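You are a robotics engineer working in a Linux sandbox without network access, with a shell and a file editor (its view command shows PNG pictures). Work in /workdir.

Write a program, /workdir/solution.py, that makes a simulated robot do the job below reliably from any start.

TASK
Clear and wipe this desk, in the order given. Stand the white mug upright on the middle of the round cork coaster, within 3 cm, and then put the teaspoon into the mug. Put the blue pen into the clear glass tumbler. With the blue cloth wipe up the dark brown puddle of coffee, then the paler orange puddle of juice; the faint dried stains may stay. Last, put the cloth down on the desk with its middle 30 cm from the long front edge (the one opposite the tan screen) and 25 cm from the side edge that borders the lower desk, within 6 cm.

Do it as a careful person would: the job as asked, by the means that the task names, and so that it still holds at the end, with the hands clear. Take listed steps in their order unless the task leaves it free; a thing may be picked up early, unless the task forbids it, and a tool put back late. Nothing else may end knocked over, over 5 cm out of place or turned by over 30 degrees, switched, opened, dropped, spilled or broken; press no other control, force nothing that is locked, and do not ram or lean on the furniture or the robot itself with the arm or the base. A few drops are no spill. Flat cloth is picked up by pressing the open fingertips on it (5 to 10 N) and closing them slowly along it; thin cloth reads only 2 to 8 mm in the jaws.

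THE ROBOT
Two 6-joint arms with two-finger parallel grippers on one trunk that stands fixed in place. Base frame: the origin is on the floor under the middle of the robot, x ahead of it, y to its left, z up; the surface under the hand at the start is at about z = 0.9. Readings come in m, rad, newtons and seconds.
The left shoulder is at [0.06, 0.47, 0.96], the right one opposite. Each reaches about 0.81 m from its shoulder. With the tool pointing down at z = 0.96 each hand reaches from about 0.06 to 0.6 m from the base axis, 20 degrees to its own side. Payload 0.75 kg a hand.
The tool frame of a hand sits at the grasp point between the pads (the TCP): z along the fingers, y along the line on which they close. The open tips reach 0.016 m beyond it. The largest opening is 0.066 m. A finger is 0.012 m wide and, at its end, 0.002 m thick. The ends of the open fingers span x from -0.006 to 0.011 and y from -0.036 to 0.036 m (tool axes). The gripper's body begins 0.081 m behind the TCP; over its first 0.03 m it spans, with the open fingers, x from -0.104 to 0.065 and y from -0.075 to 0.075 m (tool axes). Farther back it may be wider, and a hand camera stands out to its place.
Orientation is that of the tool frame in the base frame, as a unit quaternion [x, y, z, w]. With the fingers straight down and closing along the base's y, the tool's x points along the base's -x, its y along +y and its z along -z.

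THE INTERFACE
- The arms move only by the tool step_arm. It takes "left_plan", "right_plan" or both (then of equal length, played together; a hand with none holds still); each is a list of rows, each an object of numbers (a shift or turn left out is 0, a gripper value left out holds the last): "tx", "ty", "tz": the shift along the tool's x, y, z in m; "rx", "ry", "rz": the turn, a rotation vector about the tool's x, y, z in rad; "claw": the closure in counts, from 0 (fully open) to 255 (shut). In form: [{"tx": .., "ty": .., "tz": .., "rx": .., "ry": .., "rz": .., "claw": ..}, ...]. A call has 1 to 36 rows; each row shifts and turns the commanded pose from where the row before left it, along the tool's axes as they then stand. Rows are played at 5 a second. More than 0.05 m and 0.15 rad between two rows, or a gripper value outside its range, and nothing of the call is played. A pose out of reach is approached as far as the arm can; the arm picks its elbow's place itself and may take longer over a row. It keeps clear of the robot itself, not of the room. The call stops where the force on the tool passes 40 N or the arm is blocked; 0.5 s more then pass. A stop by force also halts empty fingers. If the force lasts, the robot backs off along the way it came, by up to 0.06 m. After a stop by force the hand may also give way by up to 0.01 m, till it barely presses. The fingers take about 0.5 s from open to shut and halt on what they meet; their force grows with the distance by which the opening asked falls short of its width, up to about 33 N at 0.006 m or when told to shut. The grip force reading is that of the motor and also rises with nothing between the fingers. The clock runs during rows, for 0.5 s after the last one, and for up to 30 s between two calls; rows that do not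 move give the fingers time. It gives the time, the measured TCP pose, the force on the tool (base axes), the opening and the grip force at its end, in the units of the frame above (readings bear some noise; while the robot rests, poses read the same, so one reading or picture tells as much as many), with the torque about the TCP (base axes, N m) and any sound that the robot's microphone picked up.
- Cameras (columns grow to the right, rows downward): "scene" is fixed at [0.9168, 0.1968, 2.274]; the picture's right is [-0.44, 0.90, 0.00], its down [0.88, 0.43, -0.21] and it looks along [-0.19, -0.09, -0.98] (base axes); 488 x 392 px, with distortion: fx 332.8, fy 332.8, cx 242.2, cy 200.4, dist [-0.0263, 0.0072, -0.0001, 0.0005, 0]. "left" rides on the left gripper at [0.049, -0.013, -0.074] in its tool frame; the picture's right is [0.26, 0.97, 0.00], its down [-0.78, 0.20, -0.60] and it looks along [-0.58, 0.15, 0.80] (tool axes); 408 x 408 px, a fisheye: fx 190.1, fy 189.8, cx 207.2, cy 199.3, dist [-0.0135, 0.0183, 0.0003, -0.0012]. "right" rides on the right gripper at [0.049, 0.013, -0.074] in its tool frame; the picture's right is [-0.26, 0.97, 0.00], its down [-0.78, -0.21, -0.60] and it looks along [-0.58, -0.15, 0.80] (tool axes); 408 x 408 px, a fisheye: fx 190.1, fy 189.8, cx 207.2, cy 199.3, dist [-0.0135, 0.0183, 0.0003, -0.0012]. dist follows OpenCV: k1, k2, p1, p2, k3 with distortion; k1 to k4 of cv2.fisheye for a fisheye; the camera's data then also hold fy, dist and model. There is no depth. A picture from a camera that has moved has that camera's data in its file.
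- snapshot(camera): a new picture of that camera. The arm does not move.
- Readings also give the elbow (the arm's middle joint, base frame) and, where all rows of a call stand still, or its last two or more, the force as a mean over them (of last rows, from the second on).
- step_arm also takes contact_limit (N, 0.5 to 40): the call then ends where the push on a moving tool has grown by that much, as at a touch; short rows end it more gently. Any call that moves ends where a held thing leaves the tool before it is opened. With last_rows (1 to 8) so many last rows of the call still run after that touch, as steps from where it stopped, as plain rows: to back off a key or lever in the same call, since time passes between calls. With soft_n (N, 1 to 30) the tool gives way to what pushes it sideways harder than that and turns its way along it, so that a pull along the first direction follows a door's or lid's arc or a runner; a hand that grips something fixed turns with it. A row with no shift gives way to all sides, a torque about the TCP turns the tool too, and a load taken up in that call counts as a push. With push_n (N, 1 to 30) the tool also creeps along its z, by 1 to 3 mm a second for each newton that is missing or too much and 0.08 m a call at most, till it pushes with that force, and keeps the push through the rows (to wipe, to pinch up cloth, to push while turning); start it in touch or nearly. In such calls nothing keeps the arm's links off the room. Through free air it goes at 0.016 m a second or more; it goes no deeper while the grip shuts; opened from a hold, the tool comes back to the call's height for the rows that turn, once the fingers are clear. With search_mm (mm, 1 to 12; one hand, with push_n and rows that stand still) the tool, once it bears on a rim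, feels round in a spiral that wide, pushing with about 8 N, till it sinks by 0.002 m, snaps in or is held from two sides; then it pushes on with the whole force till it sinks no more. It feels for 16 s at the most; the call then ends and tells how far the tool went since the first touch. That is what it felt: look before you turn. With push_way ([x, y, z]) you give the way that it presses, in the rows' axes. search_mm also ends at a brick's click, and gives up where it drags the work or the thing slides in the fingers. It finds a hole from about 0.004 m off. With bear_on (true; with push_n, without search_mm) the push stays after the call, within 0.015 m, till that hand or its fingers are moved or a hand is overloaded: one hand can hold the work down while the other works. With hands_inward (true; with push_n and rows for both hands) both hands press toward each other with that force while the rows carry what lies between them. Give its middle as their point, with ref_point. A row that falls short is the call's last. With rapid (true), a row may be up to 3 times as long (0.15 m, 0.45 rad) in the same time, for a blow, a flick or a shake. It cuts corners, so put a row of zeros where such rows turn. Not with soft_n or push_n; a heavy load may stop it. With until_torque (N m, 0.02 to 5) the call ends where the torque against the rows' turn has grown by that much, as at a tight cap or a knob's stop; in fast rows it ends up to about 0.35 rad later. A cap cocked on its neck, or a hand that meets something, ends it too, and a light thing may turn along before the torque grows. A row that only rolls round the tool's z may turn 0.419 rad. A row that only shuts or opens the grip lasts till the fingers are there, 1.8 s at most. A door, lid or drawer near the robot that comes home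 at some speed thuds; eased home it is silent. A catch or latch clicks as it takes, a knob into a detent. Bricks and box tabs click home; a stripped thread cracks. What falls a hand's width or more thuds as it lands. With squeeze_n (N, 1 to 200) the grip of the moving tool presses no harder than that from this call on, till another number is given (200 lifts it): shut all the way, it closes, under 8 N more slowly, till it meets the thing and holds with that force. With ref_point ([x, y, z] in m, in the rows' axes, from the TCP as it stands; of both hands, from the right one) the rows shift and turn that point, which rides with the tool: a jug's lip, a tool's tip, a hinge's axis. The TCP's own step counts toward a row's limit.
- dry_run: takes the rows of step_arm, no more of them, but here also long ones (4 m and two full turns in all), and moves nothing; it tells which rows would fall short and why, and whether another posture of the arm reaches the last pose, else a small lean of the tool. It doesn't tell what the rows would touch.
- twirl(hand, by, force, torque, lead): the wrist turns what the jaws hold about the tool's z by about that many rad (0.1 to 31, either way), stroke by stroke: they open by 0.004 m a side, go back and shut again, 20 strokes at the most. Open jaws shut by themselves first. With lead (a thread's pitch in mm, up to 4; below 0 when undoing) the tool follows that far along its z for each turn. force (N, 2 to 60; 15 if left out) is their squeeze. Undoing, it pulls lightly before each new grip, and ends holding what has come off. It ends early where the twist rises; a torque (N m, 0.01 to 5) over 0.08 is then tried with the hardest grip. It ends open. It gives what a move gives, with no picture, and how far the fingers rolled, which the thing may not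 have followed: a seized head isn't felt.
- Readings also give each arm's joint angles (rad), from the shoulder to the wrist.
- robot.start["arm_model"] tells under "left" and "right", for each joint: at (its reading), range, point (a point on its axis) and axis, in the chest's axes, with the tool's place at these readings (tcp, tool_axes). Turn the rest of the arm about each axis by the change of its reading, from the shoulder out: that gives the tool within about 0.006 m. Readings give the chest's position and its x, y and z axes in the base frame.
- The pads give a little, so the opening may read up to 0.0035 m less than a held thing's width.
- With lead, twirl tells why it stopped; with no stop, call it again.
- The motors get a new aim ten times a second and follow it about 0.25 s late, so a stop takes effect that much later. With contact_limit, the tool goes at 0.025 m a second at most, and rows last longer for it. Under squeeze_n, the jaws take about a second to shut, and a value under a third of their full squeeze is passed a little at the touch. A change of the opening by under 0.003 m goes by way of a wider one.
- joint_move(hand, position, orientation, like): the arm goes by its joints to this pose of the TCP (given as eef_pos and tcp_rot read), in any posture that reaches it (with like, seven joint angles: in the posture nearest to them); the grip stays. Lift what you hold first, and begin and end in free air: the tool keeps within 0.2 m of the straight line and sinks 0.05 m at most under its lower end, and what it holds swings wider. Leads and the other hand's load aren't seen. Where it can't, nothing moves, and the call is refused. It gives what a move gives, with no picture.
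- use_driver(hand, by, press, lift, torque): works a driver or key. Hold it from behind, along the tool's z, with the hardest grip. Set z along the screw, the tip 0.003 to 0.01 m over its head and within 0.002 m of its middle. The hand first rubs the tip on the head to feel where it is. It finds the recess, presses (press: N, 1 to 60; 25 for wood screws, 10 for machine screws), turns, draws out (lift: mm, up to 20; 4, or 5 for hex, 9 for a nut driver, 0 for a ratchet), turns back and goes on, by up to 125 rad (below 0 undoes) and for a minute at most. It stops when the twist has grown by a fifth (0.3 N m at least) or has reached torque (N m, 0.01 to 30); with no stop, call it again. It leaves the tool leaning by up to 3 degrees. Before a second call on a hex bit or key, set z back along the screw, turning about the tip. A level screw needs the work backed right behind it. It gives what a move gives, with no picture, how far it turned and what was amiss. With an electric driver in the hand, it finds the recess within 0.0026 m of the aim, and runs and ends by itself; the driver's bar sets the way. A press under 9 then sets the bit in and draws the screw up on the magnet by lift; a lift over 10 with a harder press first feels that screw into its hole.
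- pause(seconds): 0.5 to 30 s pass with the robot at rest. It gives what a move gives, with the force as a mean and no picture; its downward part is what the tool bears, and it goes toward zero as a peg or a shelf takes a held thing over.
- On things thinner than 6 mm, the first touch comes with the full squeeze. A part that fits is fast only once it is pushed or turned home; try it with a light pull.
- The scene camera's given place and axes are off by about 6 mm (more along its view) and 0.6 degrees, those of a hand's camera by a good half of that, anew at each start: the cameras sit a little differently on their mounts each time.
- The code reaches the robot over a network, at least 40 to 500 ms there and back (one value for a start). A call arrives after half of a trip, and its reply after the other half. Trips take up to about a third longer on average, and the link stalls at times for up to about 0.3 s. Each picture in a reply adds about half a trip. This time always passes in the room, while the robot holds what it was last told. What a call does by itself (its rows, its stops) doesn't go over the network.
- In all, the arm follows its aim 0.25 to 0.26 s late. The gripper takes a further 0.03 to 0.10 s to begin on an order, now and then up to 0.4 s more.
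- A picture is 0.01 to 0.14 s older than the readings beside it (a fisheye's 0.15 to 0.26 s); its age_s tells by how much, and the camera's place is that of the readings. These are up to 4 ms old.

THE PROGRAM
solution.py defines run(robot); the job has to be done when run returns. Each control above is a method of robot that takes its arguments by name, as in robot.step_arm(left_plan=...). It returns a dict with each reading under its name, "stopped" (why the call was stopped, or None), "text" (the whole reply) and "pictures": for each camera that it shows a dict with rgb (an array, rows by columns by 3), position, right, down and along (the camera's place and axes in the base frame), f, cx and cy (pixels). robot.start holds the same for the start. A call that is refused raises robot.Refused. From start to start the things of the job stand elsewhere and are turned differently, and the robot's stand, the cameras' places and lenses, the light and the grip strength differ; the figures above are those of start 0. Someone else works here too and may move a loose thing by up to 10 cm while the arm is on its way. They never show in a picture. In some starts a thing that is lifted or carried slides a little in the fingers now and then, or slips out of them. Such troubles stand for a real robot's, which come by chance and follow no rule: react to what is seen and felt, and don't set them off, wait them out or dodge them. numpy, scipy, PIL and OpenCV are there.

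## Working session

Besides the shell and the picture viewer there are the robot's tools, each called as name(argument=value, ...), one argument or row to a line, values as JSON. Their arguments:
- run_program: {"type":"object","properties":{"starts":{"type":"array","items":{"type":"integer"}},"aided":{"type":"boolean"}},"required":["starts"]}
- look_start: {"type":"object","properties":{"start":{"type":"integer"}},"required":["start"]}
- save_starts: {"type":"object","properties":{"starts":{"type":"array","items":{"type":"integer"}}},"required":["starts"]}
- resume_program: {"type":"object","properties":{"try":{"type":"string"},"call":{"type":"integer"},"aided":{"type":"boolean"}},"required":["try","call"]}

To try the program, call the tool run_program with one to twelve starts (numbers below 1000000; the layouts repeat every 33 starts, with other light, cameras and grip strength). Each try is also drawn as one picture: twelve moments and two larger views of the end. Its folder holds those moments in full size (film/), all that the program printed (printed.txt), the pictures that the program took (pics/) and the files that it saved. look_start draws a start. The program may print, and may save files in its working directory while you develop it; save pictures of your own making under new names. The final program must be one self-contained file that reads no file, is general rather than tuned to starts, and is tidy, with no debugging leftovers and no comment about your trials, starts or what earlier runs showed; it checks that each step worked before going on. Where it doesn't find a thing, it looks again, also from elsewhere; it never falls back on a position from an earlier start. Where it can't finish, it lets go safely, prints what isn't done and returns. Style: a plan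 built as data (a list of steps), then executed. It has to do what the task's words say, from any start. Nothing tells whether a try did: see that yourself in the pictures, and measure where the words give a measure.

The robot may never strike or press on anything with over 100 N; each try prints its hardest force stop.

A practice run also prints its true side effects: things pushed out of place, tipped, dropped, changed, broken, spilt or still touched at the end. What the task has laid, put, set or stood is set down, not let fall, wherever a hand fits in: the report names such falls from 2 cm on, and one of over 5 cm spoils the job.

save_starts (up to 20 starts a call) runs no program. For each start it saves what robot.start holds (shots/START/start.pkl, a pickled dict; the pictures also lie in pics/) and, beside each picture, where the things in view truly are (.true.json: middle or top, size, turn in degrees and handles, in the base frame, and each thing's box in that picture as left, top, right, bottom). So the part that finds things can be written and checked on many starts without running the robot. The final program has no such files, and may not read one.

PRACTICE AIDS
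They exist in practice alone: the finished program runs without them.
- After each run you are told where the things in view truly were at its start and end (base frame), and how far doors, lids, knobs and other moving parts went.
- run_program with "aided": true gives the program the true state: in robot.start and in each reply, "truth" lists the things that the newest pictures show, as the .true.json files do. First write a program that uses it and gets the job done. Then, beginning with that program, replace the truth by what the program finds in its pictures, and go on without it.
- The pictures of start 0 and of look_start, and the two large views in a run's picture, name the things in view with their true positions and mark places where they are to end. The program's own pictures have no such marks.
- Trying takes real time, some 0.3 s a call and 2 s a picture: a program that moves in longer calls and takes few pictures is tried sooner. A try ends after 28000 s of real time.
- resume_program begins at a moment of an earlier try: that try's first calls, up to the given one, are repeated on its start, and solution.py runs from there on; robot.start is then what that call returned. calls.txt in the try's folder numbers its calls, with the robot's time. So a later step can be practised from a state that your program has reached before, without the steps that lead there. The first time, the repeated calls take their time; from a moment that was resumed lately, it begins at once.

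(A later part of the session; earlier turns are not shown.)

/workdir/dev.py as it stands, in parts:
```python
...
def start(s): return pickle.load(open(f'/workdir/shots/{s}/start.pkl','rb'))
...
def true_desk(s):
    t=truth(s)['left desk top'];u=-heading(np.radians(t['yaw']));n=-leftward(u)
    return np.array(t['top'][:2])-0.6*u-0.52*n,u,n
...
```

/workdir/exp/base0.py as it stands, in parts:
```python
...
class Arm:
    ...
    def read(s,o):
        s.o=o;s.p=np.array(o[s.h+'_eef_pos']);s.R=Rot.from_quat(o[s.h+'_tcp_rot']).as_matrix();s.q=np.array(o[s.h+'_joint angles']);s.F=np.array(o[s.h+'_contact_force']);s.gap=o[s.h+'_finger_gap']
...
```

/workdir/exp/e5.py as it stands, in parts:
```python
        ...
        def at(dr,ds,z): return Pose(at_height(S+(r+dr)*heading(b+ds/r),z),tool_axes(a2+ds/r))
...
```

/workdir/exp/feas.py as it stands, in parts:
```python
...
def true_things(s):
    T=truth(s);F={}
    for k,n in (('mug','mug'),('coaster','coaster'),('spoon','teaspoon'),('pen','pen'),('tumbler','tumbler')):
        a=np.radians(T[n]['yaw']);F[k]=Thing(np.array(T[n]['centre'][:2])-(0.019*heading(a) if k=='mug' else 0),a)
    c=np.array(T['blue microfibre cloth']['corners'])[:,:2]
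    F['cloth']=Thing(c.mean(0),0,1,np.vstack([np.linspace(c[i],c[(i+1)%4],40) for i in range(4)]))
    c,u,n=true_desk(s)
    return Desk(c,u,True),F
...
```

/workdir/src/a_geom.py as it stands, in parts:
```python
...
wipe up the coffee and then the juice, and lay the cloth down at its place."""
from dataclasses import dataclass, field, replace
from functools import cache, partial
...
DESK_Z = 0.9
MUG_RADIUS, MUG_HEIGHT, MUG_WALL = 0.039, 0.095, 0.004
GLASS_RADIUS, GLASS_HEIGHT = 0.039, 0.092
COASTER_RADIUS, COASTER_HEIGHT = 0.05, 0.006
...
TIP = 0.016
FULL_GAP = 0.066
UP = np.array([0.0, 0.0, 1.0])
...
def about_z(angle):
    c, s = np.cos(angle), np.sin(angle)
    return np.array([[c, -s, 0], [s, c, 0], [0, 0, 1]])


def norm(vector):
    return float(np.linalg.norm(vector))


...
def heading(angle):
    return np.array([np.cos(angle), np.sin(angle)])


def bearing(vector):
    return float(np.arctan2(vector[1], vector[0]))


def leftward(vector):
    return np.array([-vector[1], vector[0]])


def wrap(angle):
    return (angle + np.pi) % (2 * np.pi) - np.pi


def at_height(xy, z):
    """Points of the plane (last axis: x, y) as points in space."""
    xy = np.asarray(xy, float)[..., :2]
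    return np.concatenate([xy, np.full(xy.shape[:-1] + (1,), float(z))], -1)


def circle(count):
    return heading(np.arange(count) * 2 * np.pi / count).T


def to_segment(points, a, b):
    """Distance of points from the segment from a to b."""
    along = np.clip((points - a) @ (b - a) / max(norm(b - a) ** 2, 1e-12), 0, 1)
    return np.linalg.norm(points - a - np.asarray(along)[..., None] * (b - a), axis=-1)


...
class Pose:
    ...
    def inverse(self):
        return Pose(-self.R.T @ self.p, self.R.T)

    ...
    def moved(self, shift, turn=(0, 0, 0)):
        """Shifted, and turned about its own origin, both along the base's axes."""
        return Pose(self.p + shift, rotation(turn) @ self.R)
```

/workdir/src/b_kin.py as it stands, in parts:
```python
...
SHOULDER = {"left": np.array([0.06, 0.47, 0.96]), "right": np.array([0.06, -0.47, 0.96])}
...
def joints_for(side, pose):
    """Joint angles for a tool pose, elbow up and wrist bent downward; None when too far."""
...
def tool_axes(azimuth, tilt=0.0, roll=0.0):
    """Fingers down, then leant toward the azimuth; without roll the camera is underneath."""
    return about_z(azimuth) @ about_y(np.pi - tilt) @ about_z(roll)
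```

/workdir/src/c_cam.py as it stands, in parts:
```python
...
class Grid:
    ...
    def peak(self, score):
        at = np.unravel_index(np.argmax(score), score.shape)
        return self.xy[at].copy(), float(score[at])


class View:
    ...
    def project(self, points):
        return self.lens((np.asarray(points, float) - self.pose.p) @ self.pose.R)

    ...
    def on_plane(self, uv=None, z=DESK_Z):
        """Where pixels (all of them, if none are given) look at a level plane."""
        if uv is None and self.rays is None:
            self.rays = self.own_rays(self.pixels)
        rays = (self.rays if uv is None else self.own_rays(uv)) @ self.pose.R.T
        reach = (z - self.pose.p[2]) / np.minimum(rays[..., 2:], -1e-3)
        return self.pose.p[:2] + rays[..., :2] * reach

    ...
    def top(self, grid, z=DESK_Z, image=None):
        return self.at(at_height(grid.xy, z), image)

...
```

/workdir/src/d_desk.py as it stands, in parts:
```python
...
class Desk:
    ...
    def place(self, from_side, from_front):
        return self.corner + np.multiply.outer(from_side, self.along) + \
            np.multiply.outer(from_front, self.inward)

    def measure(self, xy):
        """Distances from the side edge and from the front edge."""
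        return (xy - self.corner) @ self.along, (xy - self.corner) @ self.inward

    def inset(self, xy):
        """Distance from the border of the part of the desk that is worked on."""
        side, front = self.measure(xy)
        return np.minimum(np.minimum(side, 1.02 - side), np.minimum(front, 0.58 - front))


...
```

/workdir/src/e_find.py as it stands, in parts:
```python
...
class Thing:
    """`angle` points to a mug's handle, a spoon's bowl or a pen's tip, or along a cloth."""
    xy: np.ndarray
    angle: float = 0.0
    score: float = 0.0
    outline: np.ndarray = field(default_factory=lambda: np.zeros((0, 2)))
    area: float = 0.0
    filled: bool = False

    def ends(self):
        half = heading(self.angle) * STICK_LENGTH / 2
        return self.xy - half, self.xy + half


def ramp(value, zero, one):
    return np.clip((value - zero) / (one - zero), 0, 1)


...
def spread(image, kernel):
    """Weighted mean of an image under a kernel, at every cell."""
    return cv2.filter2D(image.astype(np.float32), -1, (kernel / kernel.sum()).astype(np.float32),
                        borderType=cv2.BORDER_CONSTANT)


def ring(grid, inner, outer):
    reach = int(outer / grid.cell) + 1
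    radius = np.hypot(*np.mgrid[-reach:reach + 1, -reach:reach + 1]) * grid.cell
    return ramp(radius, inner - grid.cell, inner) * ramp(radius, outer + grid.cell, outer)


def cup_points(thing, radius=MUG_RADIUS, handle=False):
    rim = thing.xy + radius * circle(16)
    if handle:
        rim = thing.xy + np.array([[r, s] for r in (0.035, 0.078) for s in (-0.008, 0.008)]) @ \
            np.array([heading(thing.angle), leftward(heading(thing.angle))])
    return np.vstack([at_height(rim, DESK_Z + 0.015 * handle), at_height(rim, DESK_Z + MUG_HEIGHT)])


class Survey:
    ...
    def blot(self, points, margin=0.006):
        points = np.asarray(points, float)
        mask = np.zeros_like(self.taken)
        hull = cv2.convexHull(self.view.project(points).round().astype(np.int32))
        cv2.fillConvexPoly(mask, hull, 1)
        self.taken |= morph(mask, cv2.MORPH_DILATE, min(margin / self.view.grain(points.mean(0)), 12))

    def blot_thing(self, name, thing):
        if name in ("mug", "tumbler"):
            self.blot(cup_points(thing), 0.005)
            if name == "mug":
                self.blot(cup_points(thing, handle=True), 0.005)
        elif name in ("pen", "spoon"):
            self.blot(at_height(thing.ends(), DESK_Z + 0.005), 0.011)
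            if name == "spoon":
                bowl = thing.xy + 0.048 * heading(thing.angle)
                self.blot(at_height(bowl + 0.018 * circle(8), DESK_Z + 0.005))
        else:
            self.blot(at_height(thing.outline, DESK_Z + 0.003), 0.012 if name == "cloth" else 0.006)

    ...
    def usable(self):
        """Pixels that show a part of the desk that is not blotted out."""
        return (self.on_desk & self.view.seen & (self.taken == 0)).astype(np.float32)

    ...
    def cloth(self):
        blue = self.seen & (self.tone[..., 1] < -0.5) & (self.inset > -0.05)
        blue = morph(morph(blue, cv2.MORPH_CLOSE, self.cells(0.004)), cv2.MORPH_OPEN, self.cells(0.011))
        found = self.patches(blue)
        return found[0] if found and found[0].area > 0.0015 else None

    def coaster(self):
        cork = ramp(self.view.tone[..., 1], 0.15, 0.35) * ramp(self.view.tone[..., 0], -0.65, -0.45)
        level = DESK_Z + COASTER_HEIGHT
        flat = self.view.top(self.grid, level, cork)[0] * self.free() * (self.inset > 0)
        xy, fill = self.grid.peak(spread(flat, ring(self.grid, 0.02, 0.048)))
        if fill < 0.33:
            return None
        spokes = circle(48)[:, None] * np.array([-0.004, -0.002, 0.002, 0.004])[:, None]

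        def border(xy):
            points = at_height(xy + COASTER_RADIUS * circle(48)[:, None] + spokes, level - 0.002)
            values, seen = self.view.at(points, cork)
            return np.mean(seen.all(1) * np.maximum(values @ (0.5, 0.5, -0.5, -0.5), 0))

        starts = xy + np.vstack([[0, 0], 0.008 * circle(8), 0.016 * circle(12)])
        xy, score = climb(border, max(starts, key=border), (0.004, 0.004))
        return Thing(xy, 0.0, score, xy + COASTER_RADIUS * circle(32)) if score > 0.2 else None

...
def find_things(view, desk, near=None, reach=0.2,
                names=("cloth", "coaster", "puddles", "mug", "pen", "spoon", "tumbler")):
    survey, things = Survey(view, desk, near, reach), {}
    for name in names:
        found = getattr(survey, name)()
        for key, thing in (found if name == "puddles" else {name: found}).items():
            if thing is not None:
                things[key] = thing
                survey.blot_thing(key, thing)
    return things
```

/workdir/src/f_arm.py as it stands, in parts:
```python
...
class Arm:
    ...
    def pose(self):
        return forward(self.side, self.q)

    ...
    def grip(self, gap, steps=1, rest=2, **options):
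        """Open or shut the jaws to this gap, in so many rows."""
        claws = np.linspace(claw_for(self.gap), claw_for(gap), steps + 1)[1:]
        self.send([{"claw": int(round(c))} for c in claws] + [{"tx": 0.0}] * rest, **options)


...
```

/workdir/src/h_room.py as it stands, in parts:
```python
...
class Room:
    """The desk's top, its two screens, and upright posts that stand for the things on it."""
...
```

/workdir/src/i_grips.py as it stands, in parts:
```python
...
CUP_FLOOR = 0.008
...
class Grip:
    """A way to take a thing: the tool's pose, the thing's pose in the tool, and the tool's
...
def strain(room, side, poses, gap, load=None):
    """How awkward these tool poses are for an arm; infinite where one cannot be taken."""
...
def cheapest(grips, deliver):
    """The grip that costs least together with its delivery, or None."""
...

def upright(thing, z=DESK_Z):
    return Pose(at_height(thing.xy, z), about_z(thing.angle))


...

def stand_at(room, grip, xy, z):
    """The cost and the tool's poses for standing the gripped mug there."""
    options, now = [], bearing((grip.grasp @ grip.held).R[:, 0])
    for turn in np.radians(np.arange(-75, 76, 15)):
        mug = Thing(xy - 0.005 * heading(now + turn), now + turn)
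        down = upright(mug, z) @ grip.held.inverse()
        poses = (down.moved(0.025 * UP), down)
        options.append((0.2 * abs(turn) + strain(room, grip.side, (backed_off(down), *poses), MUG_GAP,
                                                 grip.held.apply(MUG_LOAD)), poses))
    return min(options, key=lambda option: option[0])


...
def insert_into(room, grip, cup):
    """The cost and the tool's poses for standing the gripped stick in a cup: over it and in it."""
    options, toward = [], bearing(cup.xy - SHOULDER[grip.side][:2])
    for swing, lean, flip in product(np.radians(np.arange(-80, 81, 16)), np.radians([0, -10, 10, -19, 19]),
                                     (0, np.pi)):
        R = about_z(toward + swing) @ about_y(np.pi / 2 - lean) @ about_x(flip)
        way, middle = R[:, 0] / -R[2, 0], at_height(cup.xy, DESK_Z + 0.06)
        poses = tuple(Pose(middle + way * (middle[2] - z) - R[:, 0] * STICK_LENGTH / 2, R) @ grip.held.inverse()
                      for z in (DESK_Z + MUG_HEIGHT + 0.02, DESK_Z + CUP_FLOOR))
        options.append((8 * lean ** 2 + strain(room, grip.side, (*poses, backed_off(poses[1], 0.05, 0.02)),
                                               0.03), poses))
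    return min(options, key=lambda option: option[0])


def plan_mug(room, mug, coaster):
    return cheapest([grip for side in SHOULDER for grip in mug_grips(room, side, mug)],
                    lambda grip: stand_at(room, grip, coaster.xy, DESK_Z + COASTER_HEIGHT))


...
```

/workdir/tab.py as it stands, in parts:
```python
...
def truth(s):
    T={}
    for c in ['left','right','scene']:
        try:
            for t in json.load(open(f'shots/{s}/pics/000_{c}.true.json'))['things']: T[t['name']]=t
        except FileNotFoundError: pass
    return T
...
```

View /workdir/v/a.png

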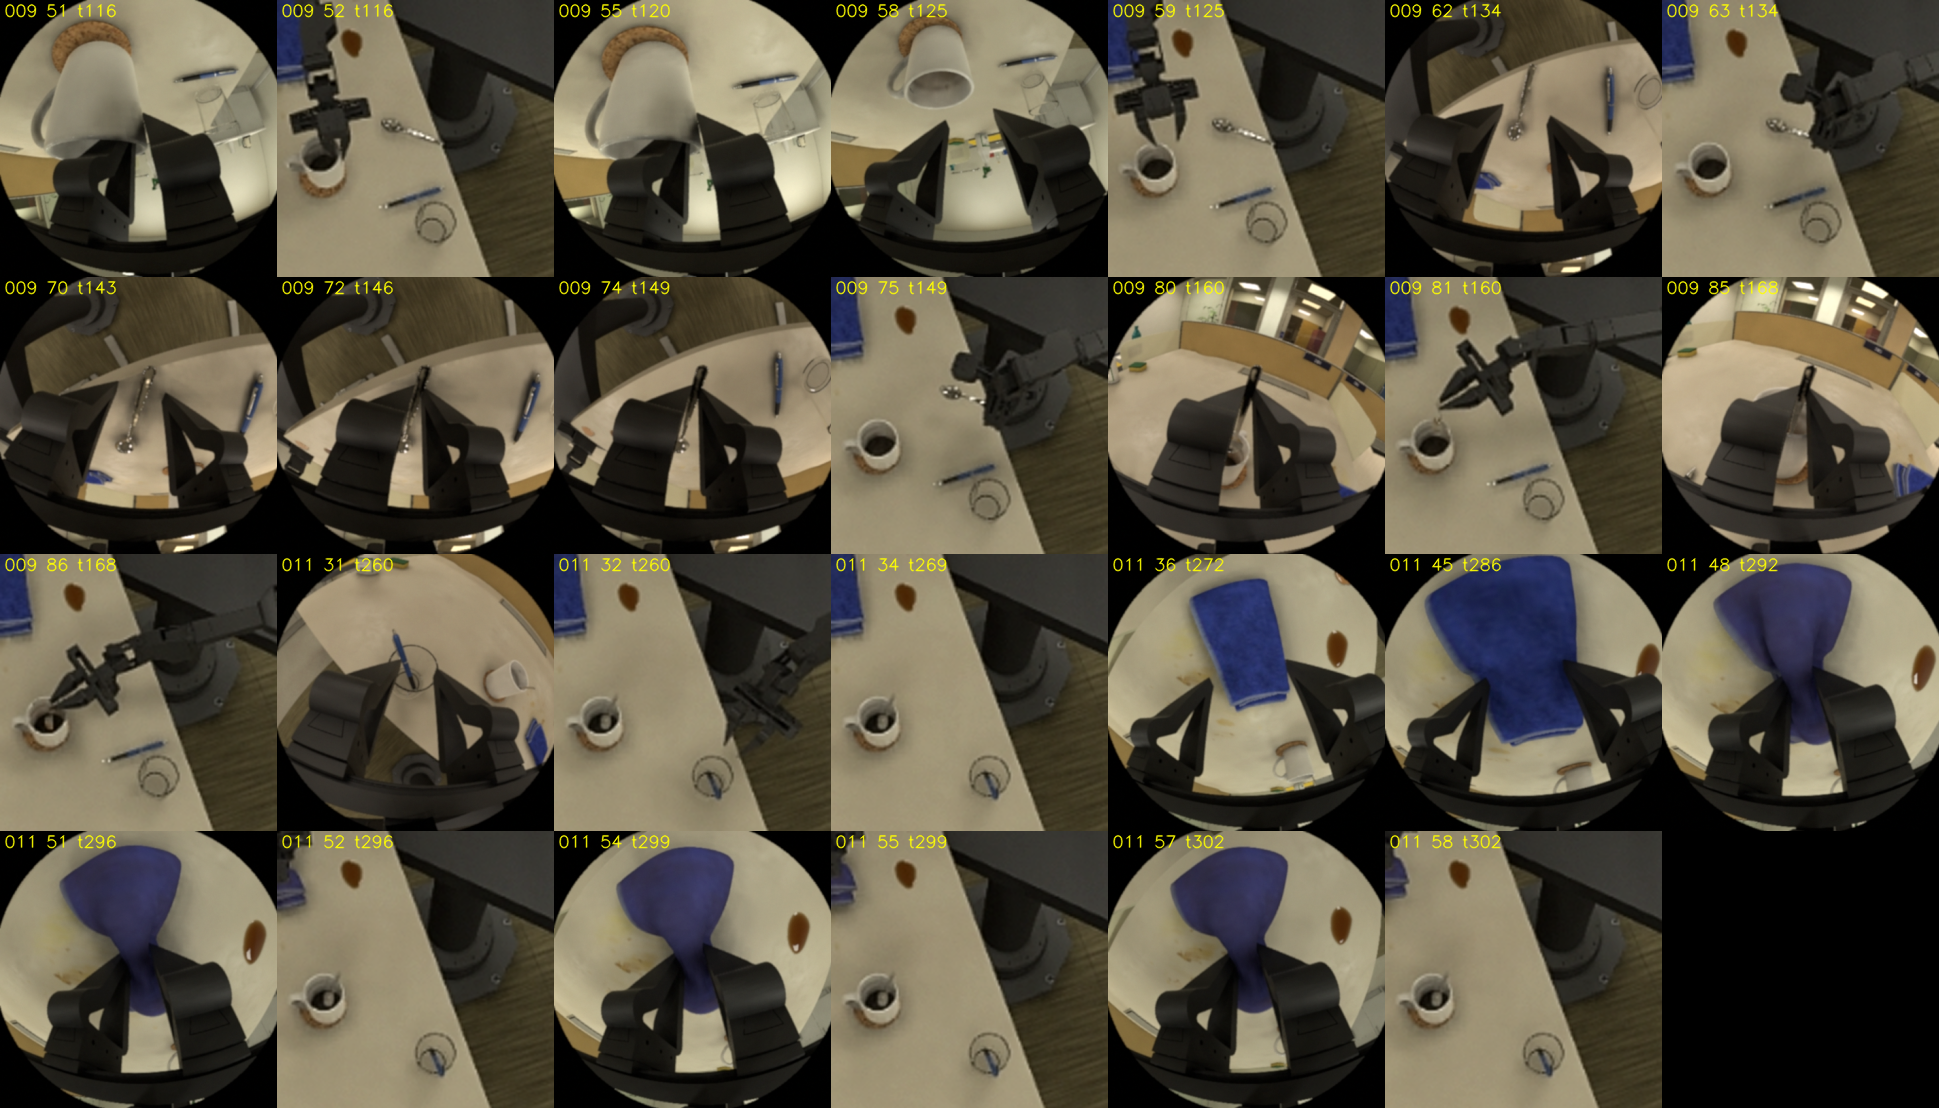

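```bash
cd /workdir && cp -r src /tmp/src_bak0 && python - <<'E'
import re
def sub(f,a,b,n=1):
    s=open(f).read();assert s.count(a)>=1,(f,a);open(f,'w').write(s.replace(a,b) if n==0 else s.replace(a,b,n))
# things
sub('src/e_find.py','''    filled: bool = False
''','''    base: float = DESK_Z
    filled: bool = False
''')
sub('src/e_find.py','''        flat = self.view.top(self.grid, level, cork)[0] * self.free() * (self.inset > 0)
        xy, fill = self.grid.peak(spread(flat, ring(self.grid, 0.02, 0.048)))
        if fill < 0.33:
            return None
''','''        cork, usable = (cork * self.usable()).astype(np.float32), self.usable()
        flat, free = (self.view.top(self.grid, level, image)[0] for image in (cork, usable))
        kernel = ring(self.grid, 0.02, 0.048)
        xy, fill = self.grid.peak(spread(flat, kernel) / (spread(free, kernel) + 0.1) * (self.inset > 0.02))
        if fill < 0.33:
            return None
''')
sub('src/e_find.py','''            values, seen = self.view.at(points, cork)
            return np.mean(seen.all(1) * np.maximum(values @ (0.5, 0.5, -0.5, -0.5), 0))
''','''            drop = np.maximum(self.view.at(points, cork)[0] @ (0.5, 0.5, -0.5, -0.5), 0)
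            shown = self.view.at(points, usable)[0][:, 1:].min(1)
            return (drop * shown).sum() / (shown.sum() + 10)
''')
sub('src/e_find.py','''                names=("cloth", "coaster", "puddles", "mug", "pen", "spoon", "tumbler")):''','''                names=("cloth", "mug", "coaster", "puddles", "pen", "spoon", "tumbler")):''')
sub('src/e_find.py','''            self.blot(cup_points(thing), 0.005)
''','''            self.blot(cup_points(thing), 0.002)
''')
sub('src/e_find.py','''                survey.blot_thing(key, thing)
    return things
''','''                survey.blot_thing(key, thing)
    if {"mug", "coaster"} <= set(things) and norm(things["mug"].xy - things["coaster"].xy) < COASTER_RADIUS:
        mug = things["mug"]
        mug.base = DESK_Z + COASTER_HEIGHT
        mug.xy = view.on_plane(view.project(at_height(mug.xy, DESK_Z + MUG_HEIGHT)), mug.base + MUG_HEIGHT)
    return things
''')
sub('src/i_grips.py','''def upright(thing, z=DESK_Z):
    return Pose(at_height(thing.xy, z), about_z(thing.angle))
''','''def upright(thing):
    return Pose(at_height(thing.xy, thing.base), about_z(thing.angle))
''')
sub('src/i_grips.py','''        mug = Thing(xy - 0.005 * heading(now + turn), now + turn)
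        down = upright(mug, z) @ grip.held.inverse()
        poses = (down.moved(0.025 * UP), down)''','''        mug = Thing(coaster.xy - 0.005 * heading(now + turn), now + turn, base=DESK_Z + COASTER_HEIGHT)
        down = upright(mug) @ grip.held.inverse()
        poses = (down.moved(0.025 * UP), down)''')
sub('src/i_grips.py','def stand_at(room, grip, xy, z):\n    """The cost and the tool\'s poses for standing the gripped mug there."""','def stand_on(room, grip, coaster):\n    """The cost and the tool\'s poses for standing the gripped mug on the coaster."""')
sub('src/i_grips.py','lambda grip: stand_at(room, grip, coaster.xy, DESK_Z + COASTER_HEIGHT))','lambda grip: stand_on(room, grip, coaster))')
sub('src/i_grips.py','''at_height(cup.xy, DESK_Z + 0.06)''','''at_height(cup.xy, cup.base + 0.06)''')
sub('src/i_grips.py','''(DESK_Z + MUG_HEIGHT + 0.02, DESK_Z + CUP_FLOOR))''','''(cup.base + MUG_HEIGHT + 0.02, cup.base + CUP_FLOOR))''')
sub('src/a_geom.py','''from dataclasses import''','''from collections import Counter
from dataclasses import''')
E
cat > exp/t.py <<'E'
exec(open('/workdir/dev.py').read())
# desk-relative geometry of the shoulders, camera, over the layouts
for s in range(33):
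    d=start(s);c,u,n=true_desk(s);D=Desk(c,u)
    f=lambda p:np.round(D.measure(np.array(p)[:2]),2)
    T=truth(s)
    print(s,'R',f(SHOULDER['right']),'L',f(SHOULDER['left']),'cam',f(d['pictures']['scene']['position']),round(d['pictures']['scene']['position'][2],2),*[k[:3]+str(f(T[k]['centre'])) for k in ('mug','coaster','teaspoon','pen','tumbler','blue microfibre cloth') if k in T])
E
python exp/t.py; cat exp/feas.py exp/evalscene.py
```

```text
0 R [-0.19  0.13] L [ 0.47 -0.53] cam [0.89 0.27] 2.27 mug[0.3 0.1] coa[0.46 0.26] tea[0.43 0.05] pen[0.57 0.1 ] tum[0.65 0.08] blu[0.14 0.25]
1 R [-0.19  0.13] L [ 0.47 -0.53] cam [ 0.81 -0.1 ] 2.26 mug[0.31 0.09] coa[0.39 0.22] tea[0.44 0.1 ] pen[0.6  0.17] tum[0.59 0.03] blu[0.14 0.25]
2 R [-0.29  0.13] L [ 0.37 -0.53] cam [0.31 0.41] 2.26 mug[0.35 0.09] coa[0.44 0.24] tea[0.45 0.09] pen[0.55 0.11] tum[0.67 0.1 ] blu[0.14 0.25]
3 R [-0.14  0.08] L [ 0.53 -0.58] cam [0.69 0.11] 2.34 mug[0.33 0.07] coa[0.4  0.25] tea[0.44 0.09] pen[0.5  0.17] tum[0.67 0.13] blu[0.14 0.25]
4 R [-0.14  0.13] L [ 0.52 -0.53] cam [0.96 0.06] 2.26 mug[0.32 0.18] coa[0.44 0.33] tea[0.46 0.15] pen[0.53 0.05] tum[0.72 0.08] blu[0.14 0.25]
5 R [-0.29  0.13] L [ 0.37 -0.53] cam [0.59 0.31] 2.3 mug[0.31 0.1 ] coa[0.42 0.31] tea[0.46 0.13] pen[0.55 0.1 ] tum[0.7  0.04] blu[0.14 0.25]
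6 R [-0.19  0.13] L [ 0.47 -0.53] cam [0.92 0.27] 2.26 mug[0.31 0.05] coa[0.43 0.22] tea[0.42 0.06] pen[0.57 0.04] tum[0.7  0.17] blu[0.14 0.25]
7 R [-0.14  0.08] L [ 0.53 -0.58] cam [1.02 0.2 ] 2.27 mug[0.29 0.14] coa[0.36 0.3 ] tea[0.47 0.13] pen[0.67 0.07] tum[0.64 0.13] blu[0.14 0.25]
8 R [-0.19  0.13] L [ 0.47 -0.53] cam [0.74 0.35] 2.3 mug[0.29 0.06] coa[0.36 0.26] tea[0.42 0.06] pen[0.52 0.19] tum[0.68 0.06] blu[0.14 0.25]
9 R [-0.17 -0.83] L [ 0.49 -0.17] cam [-0.44 -0.1 ] 2.28 mug[0.3  0.16] coa[0.47 0.26] tea[0.31 0.03] pen[0.51 0.13] tum[0.66 0.19] blu[0.14 0.25]
10 R [-0.19  0.13] L [ 0.47 -0.53] cam [0.71 0.41] 2.29 mug[0.31 0.2 ] coa[0.5  0.23] tea[0.38 0.05] pen[0.53 0.03] tum[0.65 0.16] blu[0.14 0.25]
11 R [-0.19  0.13] L [ 0.47 -0.53] cam [ 0.41 -0.12] 2.26 mug[0.34 0.06] coa[0.37 0.2 ] tea[0.47 0.05] pen[0.55 0.08] tum[0.63 0.17] blu[0.14 0.25]
12 R [-0.19  0.13] L [ 0.47 -0.53] cam [0.75 0.28] 2.3 mug[0.32 0.07] coa[0.33 0.26] tea[0.44 0.18] pen[0.54 0.1 ] tum[0.66 0.14] blu[0.14 0.25]
13 R [-0.19  0.13] L [ 0.47 -0.53] cam [0.96 0.12] 2.26 mug[0.35 0.22] coa[0.52 0.23] tea[0.36 0.07] pen[0.51 0.07] tum[0.67 0.18] blu[0.14 0.25]
14 R [-0.29  0.13] L [ 0.37 -0.53] cam [0.75 0.32] 2.29 mug[0.31 0.19] coa[0.36 0.32] tea[0.39 0.09] pen[0.55 0.1 ] tum[0.64 0.11] blu[0.14 0.25]
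15 R [-0.19  0.13] L [ 0.47 -0.53] cam [0.85 0.37] 2.27 mug[0.35 0.1 ] coa[0.37 0.32] tea[0.49 0.06] pen[0.55 0.18] tum[0.67 0.1 ] blu[0.14 0.25]
16 R [-0.19  0.13] L [ 0.47 -0.53] cam [0.74 0.29] 2.3 mug[0.31 0.2 ] coa[0.47 0.28] tea[0.34 0.03] pen[0.54 0.07] tum[0.68 0.1 ] blu[0.14 0.25]
17 R [-0.19  0.13] L [ 0.47 -0.53] cam [0.37 0.58] 2.24 mug[0.35 0.07] coa[0.39 0.22] tea[0.5  0.11] pen[0.55 0.06] tum[0.65 0.1 ] blu[0.14 0.25]
18 R [-0.24  0.14] L [ 0.42 -0.53] cam [0.88 0.23] 2.27 mug[0.36 0.06] coa[0.32 0.29] tea[0.44 0.09] pen[0.52 0.11] tum[0.69 0.12] blu[0.14 0.25]
19 R [-0.19  0.13] L [ 0.47 -0.53] cam [0.71 0.03] 2.3 mug[0.32 0.06] coa[0.38 0.27] tea[0.43 0.1 ] pen[0.56 0.13] tum[0.65 0.17] blu[0.14 0.25]
20 R [-0.19  0.13] L [ 0.47 -0.53] cam [0.48 0.69] 2.21 mug[0.32 0.17] coa[0.52 0.27] tea[0.43 0.07] pen[0.47 0.1 ] tum[0.62 0.1 ] blu[0.14 0.25]
21 R [-0.29  0.13] L [ 0.37 -0.53] cam [0.7  0.21] 2.29 mug[0.31 0.11] coa[0.41 0.31] tea[0.43 0.06] pen[0.54 0.1 ] tum[0.7  0.05] blu[0.14 0.25]
22 R [-0.19  0.13] L [ 0.47 -0.53] cam [0.46 0.06] 2.3 mug[0.36 0.06] coa[0.42 0.25] tea[0.43 0.07] pen[0.51 0.06] tum[0.59 0.19] blu[0.14 0.25]
23 R [-0.19  0.13] L [ 0.47 -0.53] cam [0.76 0.24] 2.3 mug[0.36 0.09] coa[0.36 0.25] tea[0.43 0.07] pen[0.61 0.15] tum[0.69 0.06] blu[0.14 0.25]
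24 R [ 0.28 -0.23] L [ 1.22 -0.23] cam [0.26 0.49] 2.21 mug[0.3  0.13] coa[0.39 0.31] tea[0.56 0.03] pen[0.49 0.17] tum[0.58 0.17] blu[0.13 0.25]
25 R [-0.29  0.13] L [ 0.37 -0.53] cam [0.39 0.55] 2.2 mug[0.29 0.07] coa[0.37 0.3 ] tea[0.39 0.05] pen[0.56 0.18] tum[0.61 0.05] blu[0.14 0.25]
26 R [-0.14  0.08] L [ 0.53 -0.58] cam [0.85 0.34] 2.31 mug[0.3  0.11] coa[0.37 0.26] tea[0.41 0.09] pen[0.48 0.12] tum[0.68 0.1 ] blu[0.14 0.25]
27 R [-0.19  0.13] L [ 0.47 -0.53] cam [0.69 0.01] 2.29 mug[0.31 0.14] coa[0.49 0.22] tea[0.44 0.08] pen[0.55 0.08] tum[0.68 0.07] blu[0.14 0.25]
28 R [-0.19  0.13] L [ 0.47 -0.53] cam [0.73 0.42] 2.29 mug[0.36 0.13] coa[0.33 0.25] tea[0.46 0.15] pen[0.51 0.19] tum[0.71 0.12] blu[0.14 0.25]
29 R [-0.19  0.13] L [ 0.47 -0.53] cam [ 0.87 -0.04] 2.25 mug[0.33 0.09] coa[0.33 0.28] tea[0.44 0.06] pen[0.55 0.12] tum[0.69 0.17] blu[0.14 0.25]
30 R [-0.14  0.08] L [ 0.53 -0.58] cam [0.69 0.05] 2.33 mug[0.32 0.06] coa[0.44 0.28] tea[0.41 0.1 ] pen[0.64 0.07] tum[0.6  0.14] blu[0.14 0.25]
31 R [-0.19  0.13] L [ 0.47 -0.53] cam [0.67 0.47] 2.29 mug[0.3 0.1] coa[0.39 0.28] tea[0.42 0.07] pen[0.63 0.13] tum[0.6  0.05] blu[0.14 0.25]
32 R [-0.14  0.13] L [ 0.52 -0.53] cam [1.04 0.46] 2.22 mug[0.29 0.14] coa[0.33 0.28] tea[0.45 0.09] pen[0.53 0.12] tum[0.65 0.03] blu[0.14 0.25]
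exec(open('/workdir/dev.py').read())
def true_things(s):
    T=truth(s);F={}
    for k,n in (('mug','mug'),('coaster','coaster'),('spoon','teaspoon'),('pen','pen'),('tumbler','tumbler')):
        a=np.radians(T[n]['yaw']);F[k]=Thing(np.array(T[n]['centre'][:2])-(0.019*heading(a) if k=='mug' else 0),a)
    c=np.array(T['blue microfibre cloth']['corners'])[:,:2]
    F['cloth']=Thing(c.mean(0),0,1,np.vstack([np.linspace(c[i],c[(i+1)%4],40) for i in range(4)]))
    c,u,n=true_desk(s)
    return Desk(c,u,True),F
def desc(g):
    if g is None: return 'NONE'
    z=g.grasp.R[:,2];q=joints_for(g.side,g.grasp);q2=joints_for(g.side,g.delivery[-1])
    return f"{g.side[0]} c{g.cost:.1f} t{np.degrees(np.arccos(-z[2])):.0f} b{np.degrees(np.arctan2(g.held.R[0,0],g.held.R[2,0])):.0f} t2={np.degrees(np.arccos(-g.delivery[-1].R[2,2])):.0f} q5 {q[5]:.1f}>{q2[5]:.1f} q3 {q[3]:.1f}>{q2[3]:.1f}"

def d2(g):
    z=g.grasp.R[:,2];return f"{g.side[0]} c{g.cost:.1f} t{np.degrees(np.arccos(-z[2])):.0f} lean {np.degrees(np.arcsin(g.grasp.R[2,1])):.0f} s{g.held.inverse().p[0]:.3f}"
if __name__=='__main__':
  for s in map(int,sys.argv[1:]) if sys.argv[1:] else range(33):
    D,F=true_things(s);t=time.time();o=f'{s:2d}'
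    F['mug']=Thing(F['coaster'].xy,F['mug'].angle-0.2)
    for k,cup in (('spoon','mug'),('pen','tumbler')):
        room=Room(D,F,(k,));o+=f' | {k}'
        for _ in range(3):
            t=time.time()
            g,direct=plan_stick(room,F[k],F[cup],k=='pen',free_spots(D,F,k))
            if direct: o+=f' {desc(g)} {time.time()-t:.1f}s';break
            L=g.delivery[-1]@g.held;sk=np.degrees(wrap(bearing((g.grasp@g.held).R[:,0])-F[k].angle));F[k]=Thing(L.p[:2],bearing(L.R[:,0]))
            o+=f' RELAY {d2(g)} skew {sk:.0f} to {F[k].xy.round(2)} {np.degrees(F[k].angle):.0f} {time.time()-t:.1f}s ->'
        F[cup].filled=True;F.pop(k)
    print(o,flush=True)
exec(open('dev.py').read())
E={};t0=time.time()
for s in ALL:
    D=start(s);v=View(D['pictures']['scene']).balance();c,u,n=true_desk(s);T=truth(s)
    # stand-in desk: true one, shifted by the coaster's apparent offset
    d=Desk(c,u);co=Survey(v,d).coaster();off=co.xy-T['coaster']['centre'][:2];d=Desk(c+off,u)
    v=scene_view(D).balance(d);F=find_things(v,d)
    for k,tn in [('mug','mug'),('pen','pen'),('spoon','teaspoon'),('tumbler','tumbler'),('cloth','blue microfibre cloth'),('coffee',0),('juice',0)]:
        if k not in F:
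            if k not in('juice','cloth'): print(s,k,'missing')
            continue
        if not tn: E.setdefault(k,[]).append([*np.array(d.measure(F[k].xy))*1e3,F[k].area*1e4,0]);continue
        t=T[tn];xy=np.array(t['centre'][:2]);yaw=np.radians(t.get('yaw',0))
        if k=='mug': xy=xy-0.019*heading(yaw)
        e=F[k].xy-off-xy;e=np.array([e@heading(yaw),e@leftward(heading(yaw))])*1e3;a=np.degrees(wrap(F[k].angle-yaw)) if k in('mug','pen','spoon') else 0
        E.setdefault(k,[]).append([*e,a,F[k].score])
        if k!='cloth' and (norm(e)>8 or abs(a)>15): print(s,k,e.round(),round(a),round(F[k].score,2))
print((time.time()-t0)/len(ALL))
for k,e in E.items(): e=np.array(e);print(k,len(e),'med',np.median(e,0).round(2),'std',e.std(0).round(2),'minscore',np.sort(e[:,3])[:4].round(2))
```

```bash
cd /workdir && cat > src/i_grips2.py <<'E'
# ---------------------------------------------------------------------------------------------
# Planning the work with the cloth
# ---------------------------------------------------------------------------------------------
CLOTH_THICKNESS = 0.012
CLOTH_LIFT = 0.07
CLOTH_LOAD = np.array([[x, y, z] for x in (-0.09, 0, 0.09) for y in (-0.04, 0.04) for z in (-0.03, 0.02)])
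SCRUB = np.array([[-0.065, 0], [0.025, 0], [0.025, 0.014], [-0.04, 0.014], [-0.04, -0.014], [0.025, -0.014],
                  [0.025, 0], [-0.05, 0]])


def lying(xy, angle):
    return Pose(at_height(xy, DESK_Z + CLOTH_THICKNESS), about_z(angle))


def crowding(things, xy, angle):
    """How near a cloth lying there comes to the other things and to the puddles still there."""
    spine = xy - 0.07 * heading(angle), xy + 0.07 * heading(angle)
    radii = {"mug": MUG_RADIUS, "tumbler": GLASS_RADIUS, "coaster": COASTER_RADIUS, "coffee": 0.03, "juice": 0.03}
    gaps = [to_segment(things[name].xy, *spine) - radius for name, radius in radii.items() if name in things]
    if "mug" in things:
        gaps.append(to_segment(things["mug"].xy + 0.06 * heading(things["mug"].angle), *spine) - 0.015)
    return 4 * float((ramp(np.array(gaps + [1.0]), 0.085, 0.0) ** 2).sum())


def cloth_grips(room, side, cloth):
    """Pinches across the cloth's middle."""
    for flip, skew, tilt in product((0, np.pi), np.radians([0, -15, 15]), np.radians([0, -12, 12, -24, 24])):
        on_cloth = Pose(TIP * UP, tool_axes(0, tilt))
        on_cloth.p[0] -= TIP * np.sin(tilt)
        grasp = lying(cloth.xy, cloth.angle + flip + skew) @ on_cloth
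        cost = 3 * abs(tilt) + 2 * abs(skew)
        yield Grip(side, grasp, on_cloth.inverse(), FULL_GAP,
                   cost + strain(room, side, (grasp.moved(CLOTH_LIFT * UP), grasp), FULL_GAP))


def turning_cost(grip, pose):
    """The wrist's roll between the grasp and this pose."""
    return 0.2 * abs(joints_for(grip.side, pose)[5] - joints_for(grip.side, grip.grasp)[5])


def scrub_over(room, grip, things, name):
    """The cost and the tool's poses for sweeping the cloth broadside over a puddle, from beside it."""
    others = {key: thing for key, thing in things.items() if key != name}
    options = []
    for way, flip in product(np.radians(np.arange(0, 360, 20)), (1, -1)):
        spots = things[name].xy + SCRUB @ np.array([heading(way), leftward(heading(way))])
        angle = way + flip * np.pi / 2
        poses = tuple(lying(xy, angle) @ grip.held.inverse() for xy in spots)
        if room.desk.inset(spots).min() > 0.02:
            cost = strain(room, grip.side, (poses[0].moved(CLOTH_LIFT * UP), poses[0], poses[1]), 0.02)
            if np.isfinite(cost):
                cost += max(crowding(others, xy, angle) for xy in spots) + turning_cost(grip, poses[0])
            options.append((cost, poses))
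    return min(options, key=lambda option: option[0], default=(np.inf, ()))


def lay_at(room, grip, things, goal):
    """The cost and the tool's poses for laying the cloth down at the goal, clear of the rest."""
    options = []
    for shift, angle in product(np.vstack([[0, 0], 0.012 * circle(8), 0.024 * circle(8)]),
                                np.radians(np.arange(0, 360, 20))):
        down = lying(goal + shift, angle) @ grip.held.inverse()
        options.append((crowding(things, goal + shift, angle) + 600 * norm(shift) ** 2,
                        (down.moved(CLOTH_LIFT * UP), down)))
    best = (np.inf, ())
    for cost, poses in sorted(options, key=lambda option: option[0]):
        if cost < best[0] and np.isfinite(cost := cost + strain(room, grip.side, poses, FULL_GAP)):
            best = min(best, (cost + turning_cost(grip, poses[1]), poses), key=lambda option: option[0])
    return best


def plan_cloth(room, things, goal):
    def deliver(grip):
        costs = [scrub_over(room, grip, things, name)[0] for name in ("coffee", "juice") if name in things]
        cost, poses = lay_at(room, grip, things, goal)
        return 0.5 * (cost + sum(costs)), poses

    grips = sorted((grip for side in SHOULDER for grip in cloth_grips(room, side, things["cloth"])),
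                   key=lambda grip: grip.cost)
    return cheapest(grips[:8], deliver)


E
cat > exp/feas2.py <<'E'
exec(open('/workdir/exp/feas.py').read().split("if __name__")[0])
for s in map(int,sys.argv[1:]) if sys.argv[1:] else range(33):
    D,F=true_things(s);t=time.time()
    c=np.array(truth(s)['blue microfibre cloth']['corners'])[:,:2];e=[c[1]-c[0],c[2]-c[1]];F['cloth'].angle=bearing(max(e,key=norm))
    F['mug']=Thing(F['coaster'].xy,F['mug'].angle-0.2,filled=True);F['tumbler'].filled=True;F.pop('pen');F.pop('spoon')
    F['coffee']=Thing(D.place(0.19,0.11));F['juice']=Thing(D.place(0.06,0.06))
    room=Room(D,F,('cloth',));g=plan_cloth(room,F,D.place(0.25,0.3))
    if g is None: print(s,'NONE');continue
    o=f'{s} {g.side} cost {g.cost:.2f} tilt {np.degrees(np.arccos(-g.grasp.R[2,2])):.0f} q {joints_for(g.side,g.grasp).round(1)}'
    for k in ('coffee','juice'):
        c,P=scrub_over(room,g,F,k);F.pop(k)
        o+=f' | {k} {c:.2f} from {np.round(D.measure(P[0].p[:2]),2)} q5 {joints_for(g.side,P[0])[5]:.1f}'
    c,P=lay_at(room,g,F,D.place(0.25,0.3));L=P[1]@g.held
    o+=f' | lay {c:.2f} {np.round(D.measure(L.p[:2]),3)} ang {np.degrees(wrap(bearing(L.R[:,0])-bearing(D.along))):.0f} crowd {crowding(F,L.p[:2],bearing(L.R[:,0])):.2f} q5 {joints_for(g.side,P[0])[5]:.1f} {time.time()-t:.1f}s'
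    print(o)
E
python exp/feas2.py
```

```text
0 right cost 0.72 tilt 0 q [ 0.4  0.1  1.9  0.   1.1 -0.1] | coffee 0.25 from [0.25 0.14] q5 -1.1 | juice 0.03 from [0.07 0.12] q5 -0.0 | lay 0.04 [0.25 0.3 ] ang -5 crowd 0.00 q5 -0.3 0.8s
1 right cost 0.80 tilt 0 q [ 0.4  0.1  1.9  0.   1.1 -0.1] | coffee 0.25 from [0.25 0.14] q5 -1.1 | juice 0.03 from [0.07 0.12] q5 -0.0 | lay 0.20 [0.242 0.308] ang -25 crowd 0.07 q5 0.1 0.9s
2 right cost 1.10 tilt 0 q [ 0.5  0.4  1.5  0.   1.3 -0.1] | coffee 0.31 from [0.24 0.16] q5 -0.8 | juice 0.01 from [0.07 0.12] q5 -0.1 | lay 0.71 [0.226 0.3  ] ang -5 crowd 0.00 q5 -0.2 0.9s
3 right cost 0.81 tilt 0 q [ 0.2 -0.   2.   0.   1.1 -0.3] | coffee 0.24 from [0.25 0.14] q5 -1.3 | juice 0.02 from [0.07 0.12] q5 -0.3 | lay 0.21 [0.242 0.308] ang -25 crowd 0.07 q5 -0.1 1.3s
4 right cost 0.75 tilt 0 q [ 0.4 -0.1  2.1  0.   1.1 -0.2] | coffee 0.23 from [0.25 0.14] q5 -1.1 | juice 0.05 from [0.07 0.12] q5 -0.0 | lay 0.12 [0.242 0.292] ang -5 crowd 0.00 q5 -0.3 1.3s
5 right cost 1.14 tilt 0 q [ 0.5  0.4  1.5  0.   1.3 -0.1] | coffee 0.31 from [0.24 0.16] q5 -0.8 | juice 0.01 from [0.07 0.12] q5 -0.1 | lay 0.80 [0.226 0.3  ] ang -25 crowd 0.02 q5 0.1 1.1s
6 right cost 0.72 tilt 0 q [ 0.4  0.1  1.9  0.   1.1 -0.1] | coffee 0.25 from [0.25 0.14] q5 -1.1 | juice 0.03 from [0.07 0.12] q5 -0.0 | lay 0.04 [0.25 0.3 ] ang -5 crowd 0.00 q5 -0.3 1.0s
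7 right cost 2.14 tilt 12 q [ 0.3  0.1  1.9 -0.1  1.3 -0.3] | coffee 0.26 from [0.25 0.13] q5 -1.1 | juice 0.03 from [0.07 0.12] q5 -0.2 | lay 1.57 [0.226 0.3  ] ang -125 crowd 0.37 q5 1.5 1.6s
8 right cost 1.47 tilt 0 q [ 0.4  0.1  1.9  0.   1.1 -0.1] | coffee 0.25 from [0.25 0.14] q5 -1.1 | juice 0.03 from [0.07 0.12] q5 -0.0 | lay 1.54 [0.233 0.317] ang -65 crowd 0.00 q5 0.7 1.6s
9 left cost 1.31 tilt 0 q [-0.1  0.7  0.9  0.   1.5 -1.1] | coffee 0.25 from [0.24 0.15] q5 0.1 | juice 0.13 from [0.05 0.12] q5 -0.7 | lay 0.07 [0.25 0.3 ] ang -175 crowd 0.00 q5 -1.0 1.4s
10 right cost 0.72 tilt 0 q [ 0.4  0.1  1.9  0.   1.1 -0.1] | coffee 0.25 from [0.25 0.14] q5 -1.1 | juice 0.03 from [0.07 0.12] q5 -0.0 | lay 0.04 [0.25 0.3 ] ang -5 crowd 0.00 q5 -0.3 1.0s
11 right cost 1.21 tilt 0 q [ 0.4  0.1  1.9  0.   1.1 -0.1] | coffee 1.14 from [0.13 0.08] q5 -1.0 | juice 0.03 from [0.07 0.12] q5 -0.0 | lay 0.13 [0.242 0.308] ang -25 crowd 0.00 q5 0.1 1.3s
12 NONE
13 right cost 0.72 tilt 0 q [ 0.4  0.1  1.9  0.   1.1 -0.1] | coffee 0.25 from [0.25 0.14] q5 -1.1 | juice 0.03 from [0.07 0.12] q5 -0.0 | lay 0.04 [0.25 0.3 ] ang -5 crowd 0.00 q5 -0.3 1.0s
14 right cost 2.30 tilt 12 q [ 0.5  0.2  1.7  0.   1.  -0.1] | coffee 0.34 from [0.25 0.14] q5 -1.3 | juice 0.03 from [0.06 0.13] q5 -0.1 | lay 1.73 [0.226 0.3  ] ang -65 crowd 0.38 q5 0.9 1.3s
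15 right cost 1.36 tilt 0 q [ 0.4  0.1  1.9  0.   1.1 -0.1] | coffee 0.25 from [0.25 0.14] q5 -1.1 | juice 0.03 from [0.07 0.12] q5 -0.0 | lay 1.32 [0.233 0.283] ang 75 crowd 0.00 q5 -1.6 1.5s
16 right cost 0.72 tilt 0 q [ 0.4  0.1  1.9  0.   1.1 -0.1] | coffee 0.25 from [0.25 0.14] q5 -1.1 | juice 0.03 from [0.07 0.12] q5 -0.0 | lay 0.04 [0.25 0.3 ] ang -5 crowd 0.00 q5 -0.3 0.9s
17 right cost 0.80 tilt 0 q [ 0.4  0.1  1.9  0.   1.1 -0.1] | coffee 0.26 from [0.25 0.14] q5 -1.1 | juice 0.03 from [0.07 0.12] q5 -0.0 | lay 0.18 [0.242 0.308] ang -25 crowd 0.05 q5 0.1 1.1s
18 NONE
19 right cost 0.98 tilt 0 q [ 0.4  0.1  1.9  0.   1.1 -0.1] | coffee 0.25 from [0.25 0.14] q5 -1.1 | juice 0.03 from [0.07 0.12] q5 -0.0 | lay 0.56 [0.226 0.3  ] ang -45 crowd 0.01 q5 0.4 1.2s
20 right cost 0.72 tilt 0 q [ 0.4  0.1  1.9  0.   1.1 -0.1] | coffee 0.25 from [0.25 0.14] q5 -1.1 | juice 0.03 from [0.07 0.12] q5 -0.0 | lay 0.04 [0.25 0.3 ] ang -5 crowd 0.00 q5 -0.3 0.9s
21 right cost 1.14 tilt 0 q [ 0.5  0.4  1.5  0.   1.3 -0.1] | coffee 0.31 from [0.24 0.16] q5 -0.8 | juice 0.01 from [0.07 0.12] q5 -0.1 | lay 0.80 [0.226 0.3  ] ang -45 crowd 0.00 q5 0.5 1.0s
22 right cost 0.76 tilt 0 q [ 0.4  0.1  1.9  0.   1.1 -0.1] | coffee 0.25 from [0.25 0.14] q5 -1.1 | juice 0.03 from [0.07 0.12] q5 -0.0 | lay 0.13 [0.25 0.3 ] ang -25 crowd 0.08 q5 0.1 1.0s
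23 right cost 1.83 tilt 0 q [ 0.4  0.1  1.9  0.   1.1 -0.1] | coffee 0.38 from [0.25 0.12] q5 -1.4 | juice 0.03 from [0.07 0.12] q5 -0.0 | lay 2.14 [0.233 0.317] ang -65 crowd 0.00 q5 0.7 1.4s
24 right cost 1.15 tilt 0 q [-0.3  0.6  1.2 -0.   1.4  1.5] | coffee 0.23 from [0.25 0.14] q5 0.4 | juice 0.09 from [0.04 0.12] q5 1.3 | lay 0.66 [0.226 0.3  ] ang -130 crowd 0.00 q5 0.6 1.3s
25 right cost 1.88 tilt 0 q [ 0.5  0.4  1.5  0.   1.3 -0.1] | coffee 0.31 from [0.24 0.16] q5 -0.8 | juice 0.01 from [0.07 0.12] q5 -0.1 | lay 2.28 [0.226 0.3  ] ang -85 crowd 0.00 q5 1.2 1.2s
26 right cost 1.06 tilt 0 q [ 0.2 -0.   2.   0.   1.1 -0.3] | coffee 0.24 from [0.25 0.14] q5 -1.3 | juice 0.02 from [0.07 0.12] q5 -0.3 | lay 0.72 [0.233 0.317] ang -65 crowd 0.00 q5 0.6 1.4s
27 right cost 0.72 tilt 0 q [ 0.4  0.1  1.9  0.   1.1 -0.1] | coffee 0.25 from [0.25 0.14] q5 -1.1 | juice 0.03 from [0.07 0.12] q5 -0.0 | lay 0.04 [0.25 0.3 ] ang -5 crowd 0.00 q5 -0.3 1.0s
28 NONE
29 NONE
30 right cost 0.73 tilt 0 q [ 0.2 -0.   2.   0.   1.1 -0.3] | coffee 0.24 from [0.25 0.14] q5 -1.3 | juice 0.02 from [0.07 0.12] q5 -0.3 | lay 0.06 [0.25 0.3 ] ang -25 crowd 0.01 q5 -0.1 1.3s
31 right cost 0.96 tilt 0 q [ 0.4  0.1  1.9  0.   1.1 -0.1] | coffee 0.25 from [0.25 0.14] q5 -1.1 | juice 0.03 from [0.07 0.12] q5 -0.0 | lay 0.52 [0.226 0.3  ] ang -45 crowd 0.03 q5 0.4 1.3s
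32 NONE
```

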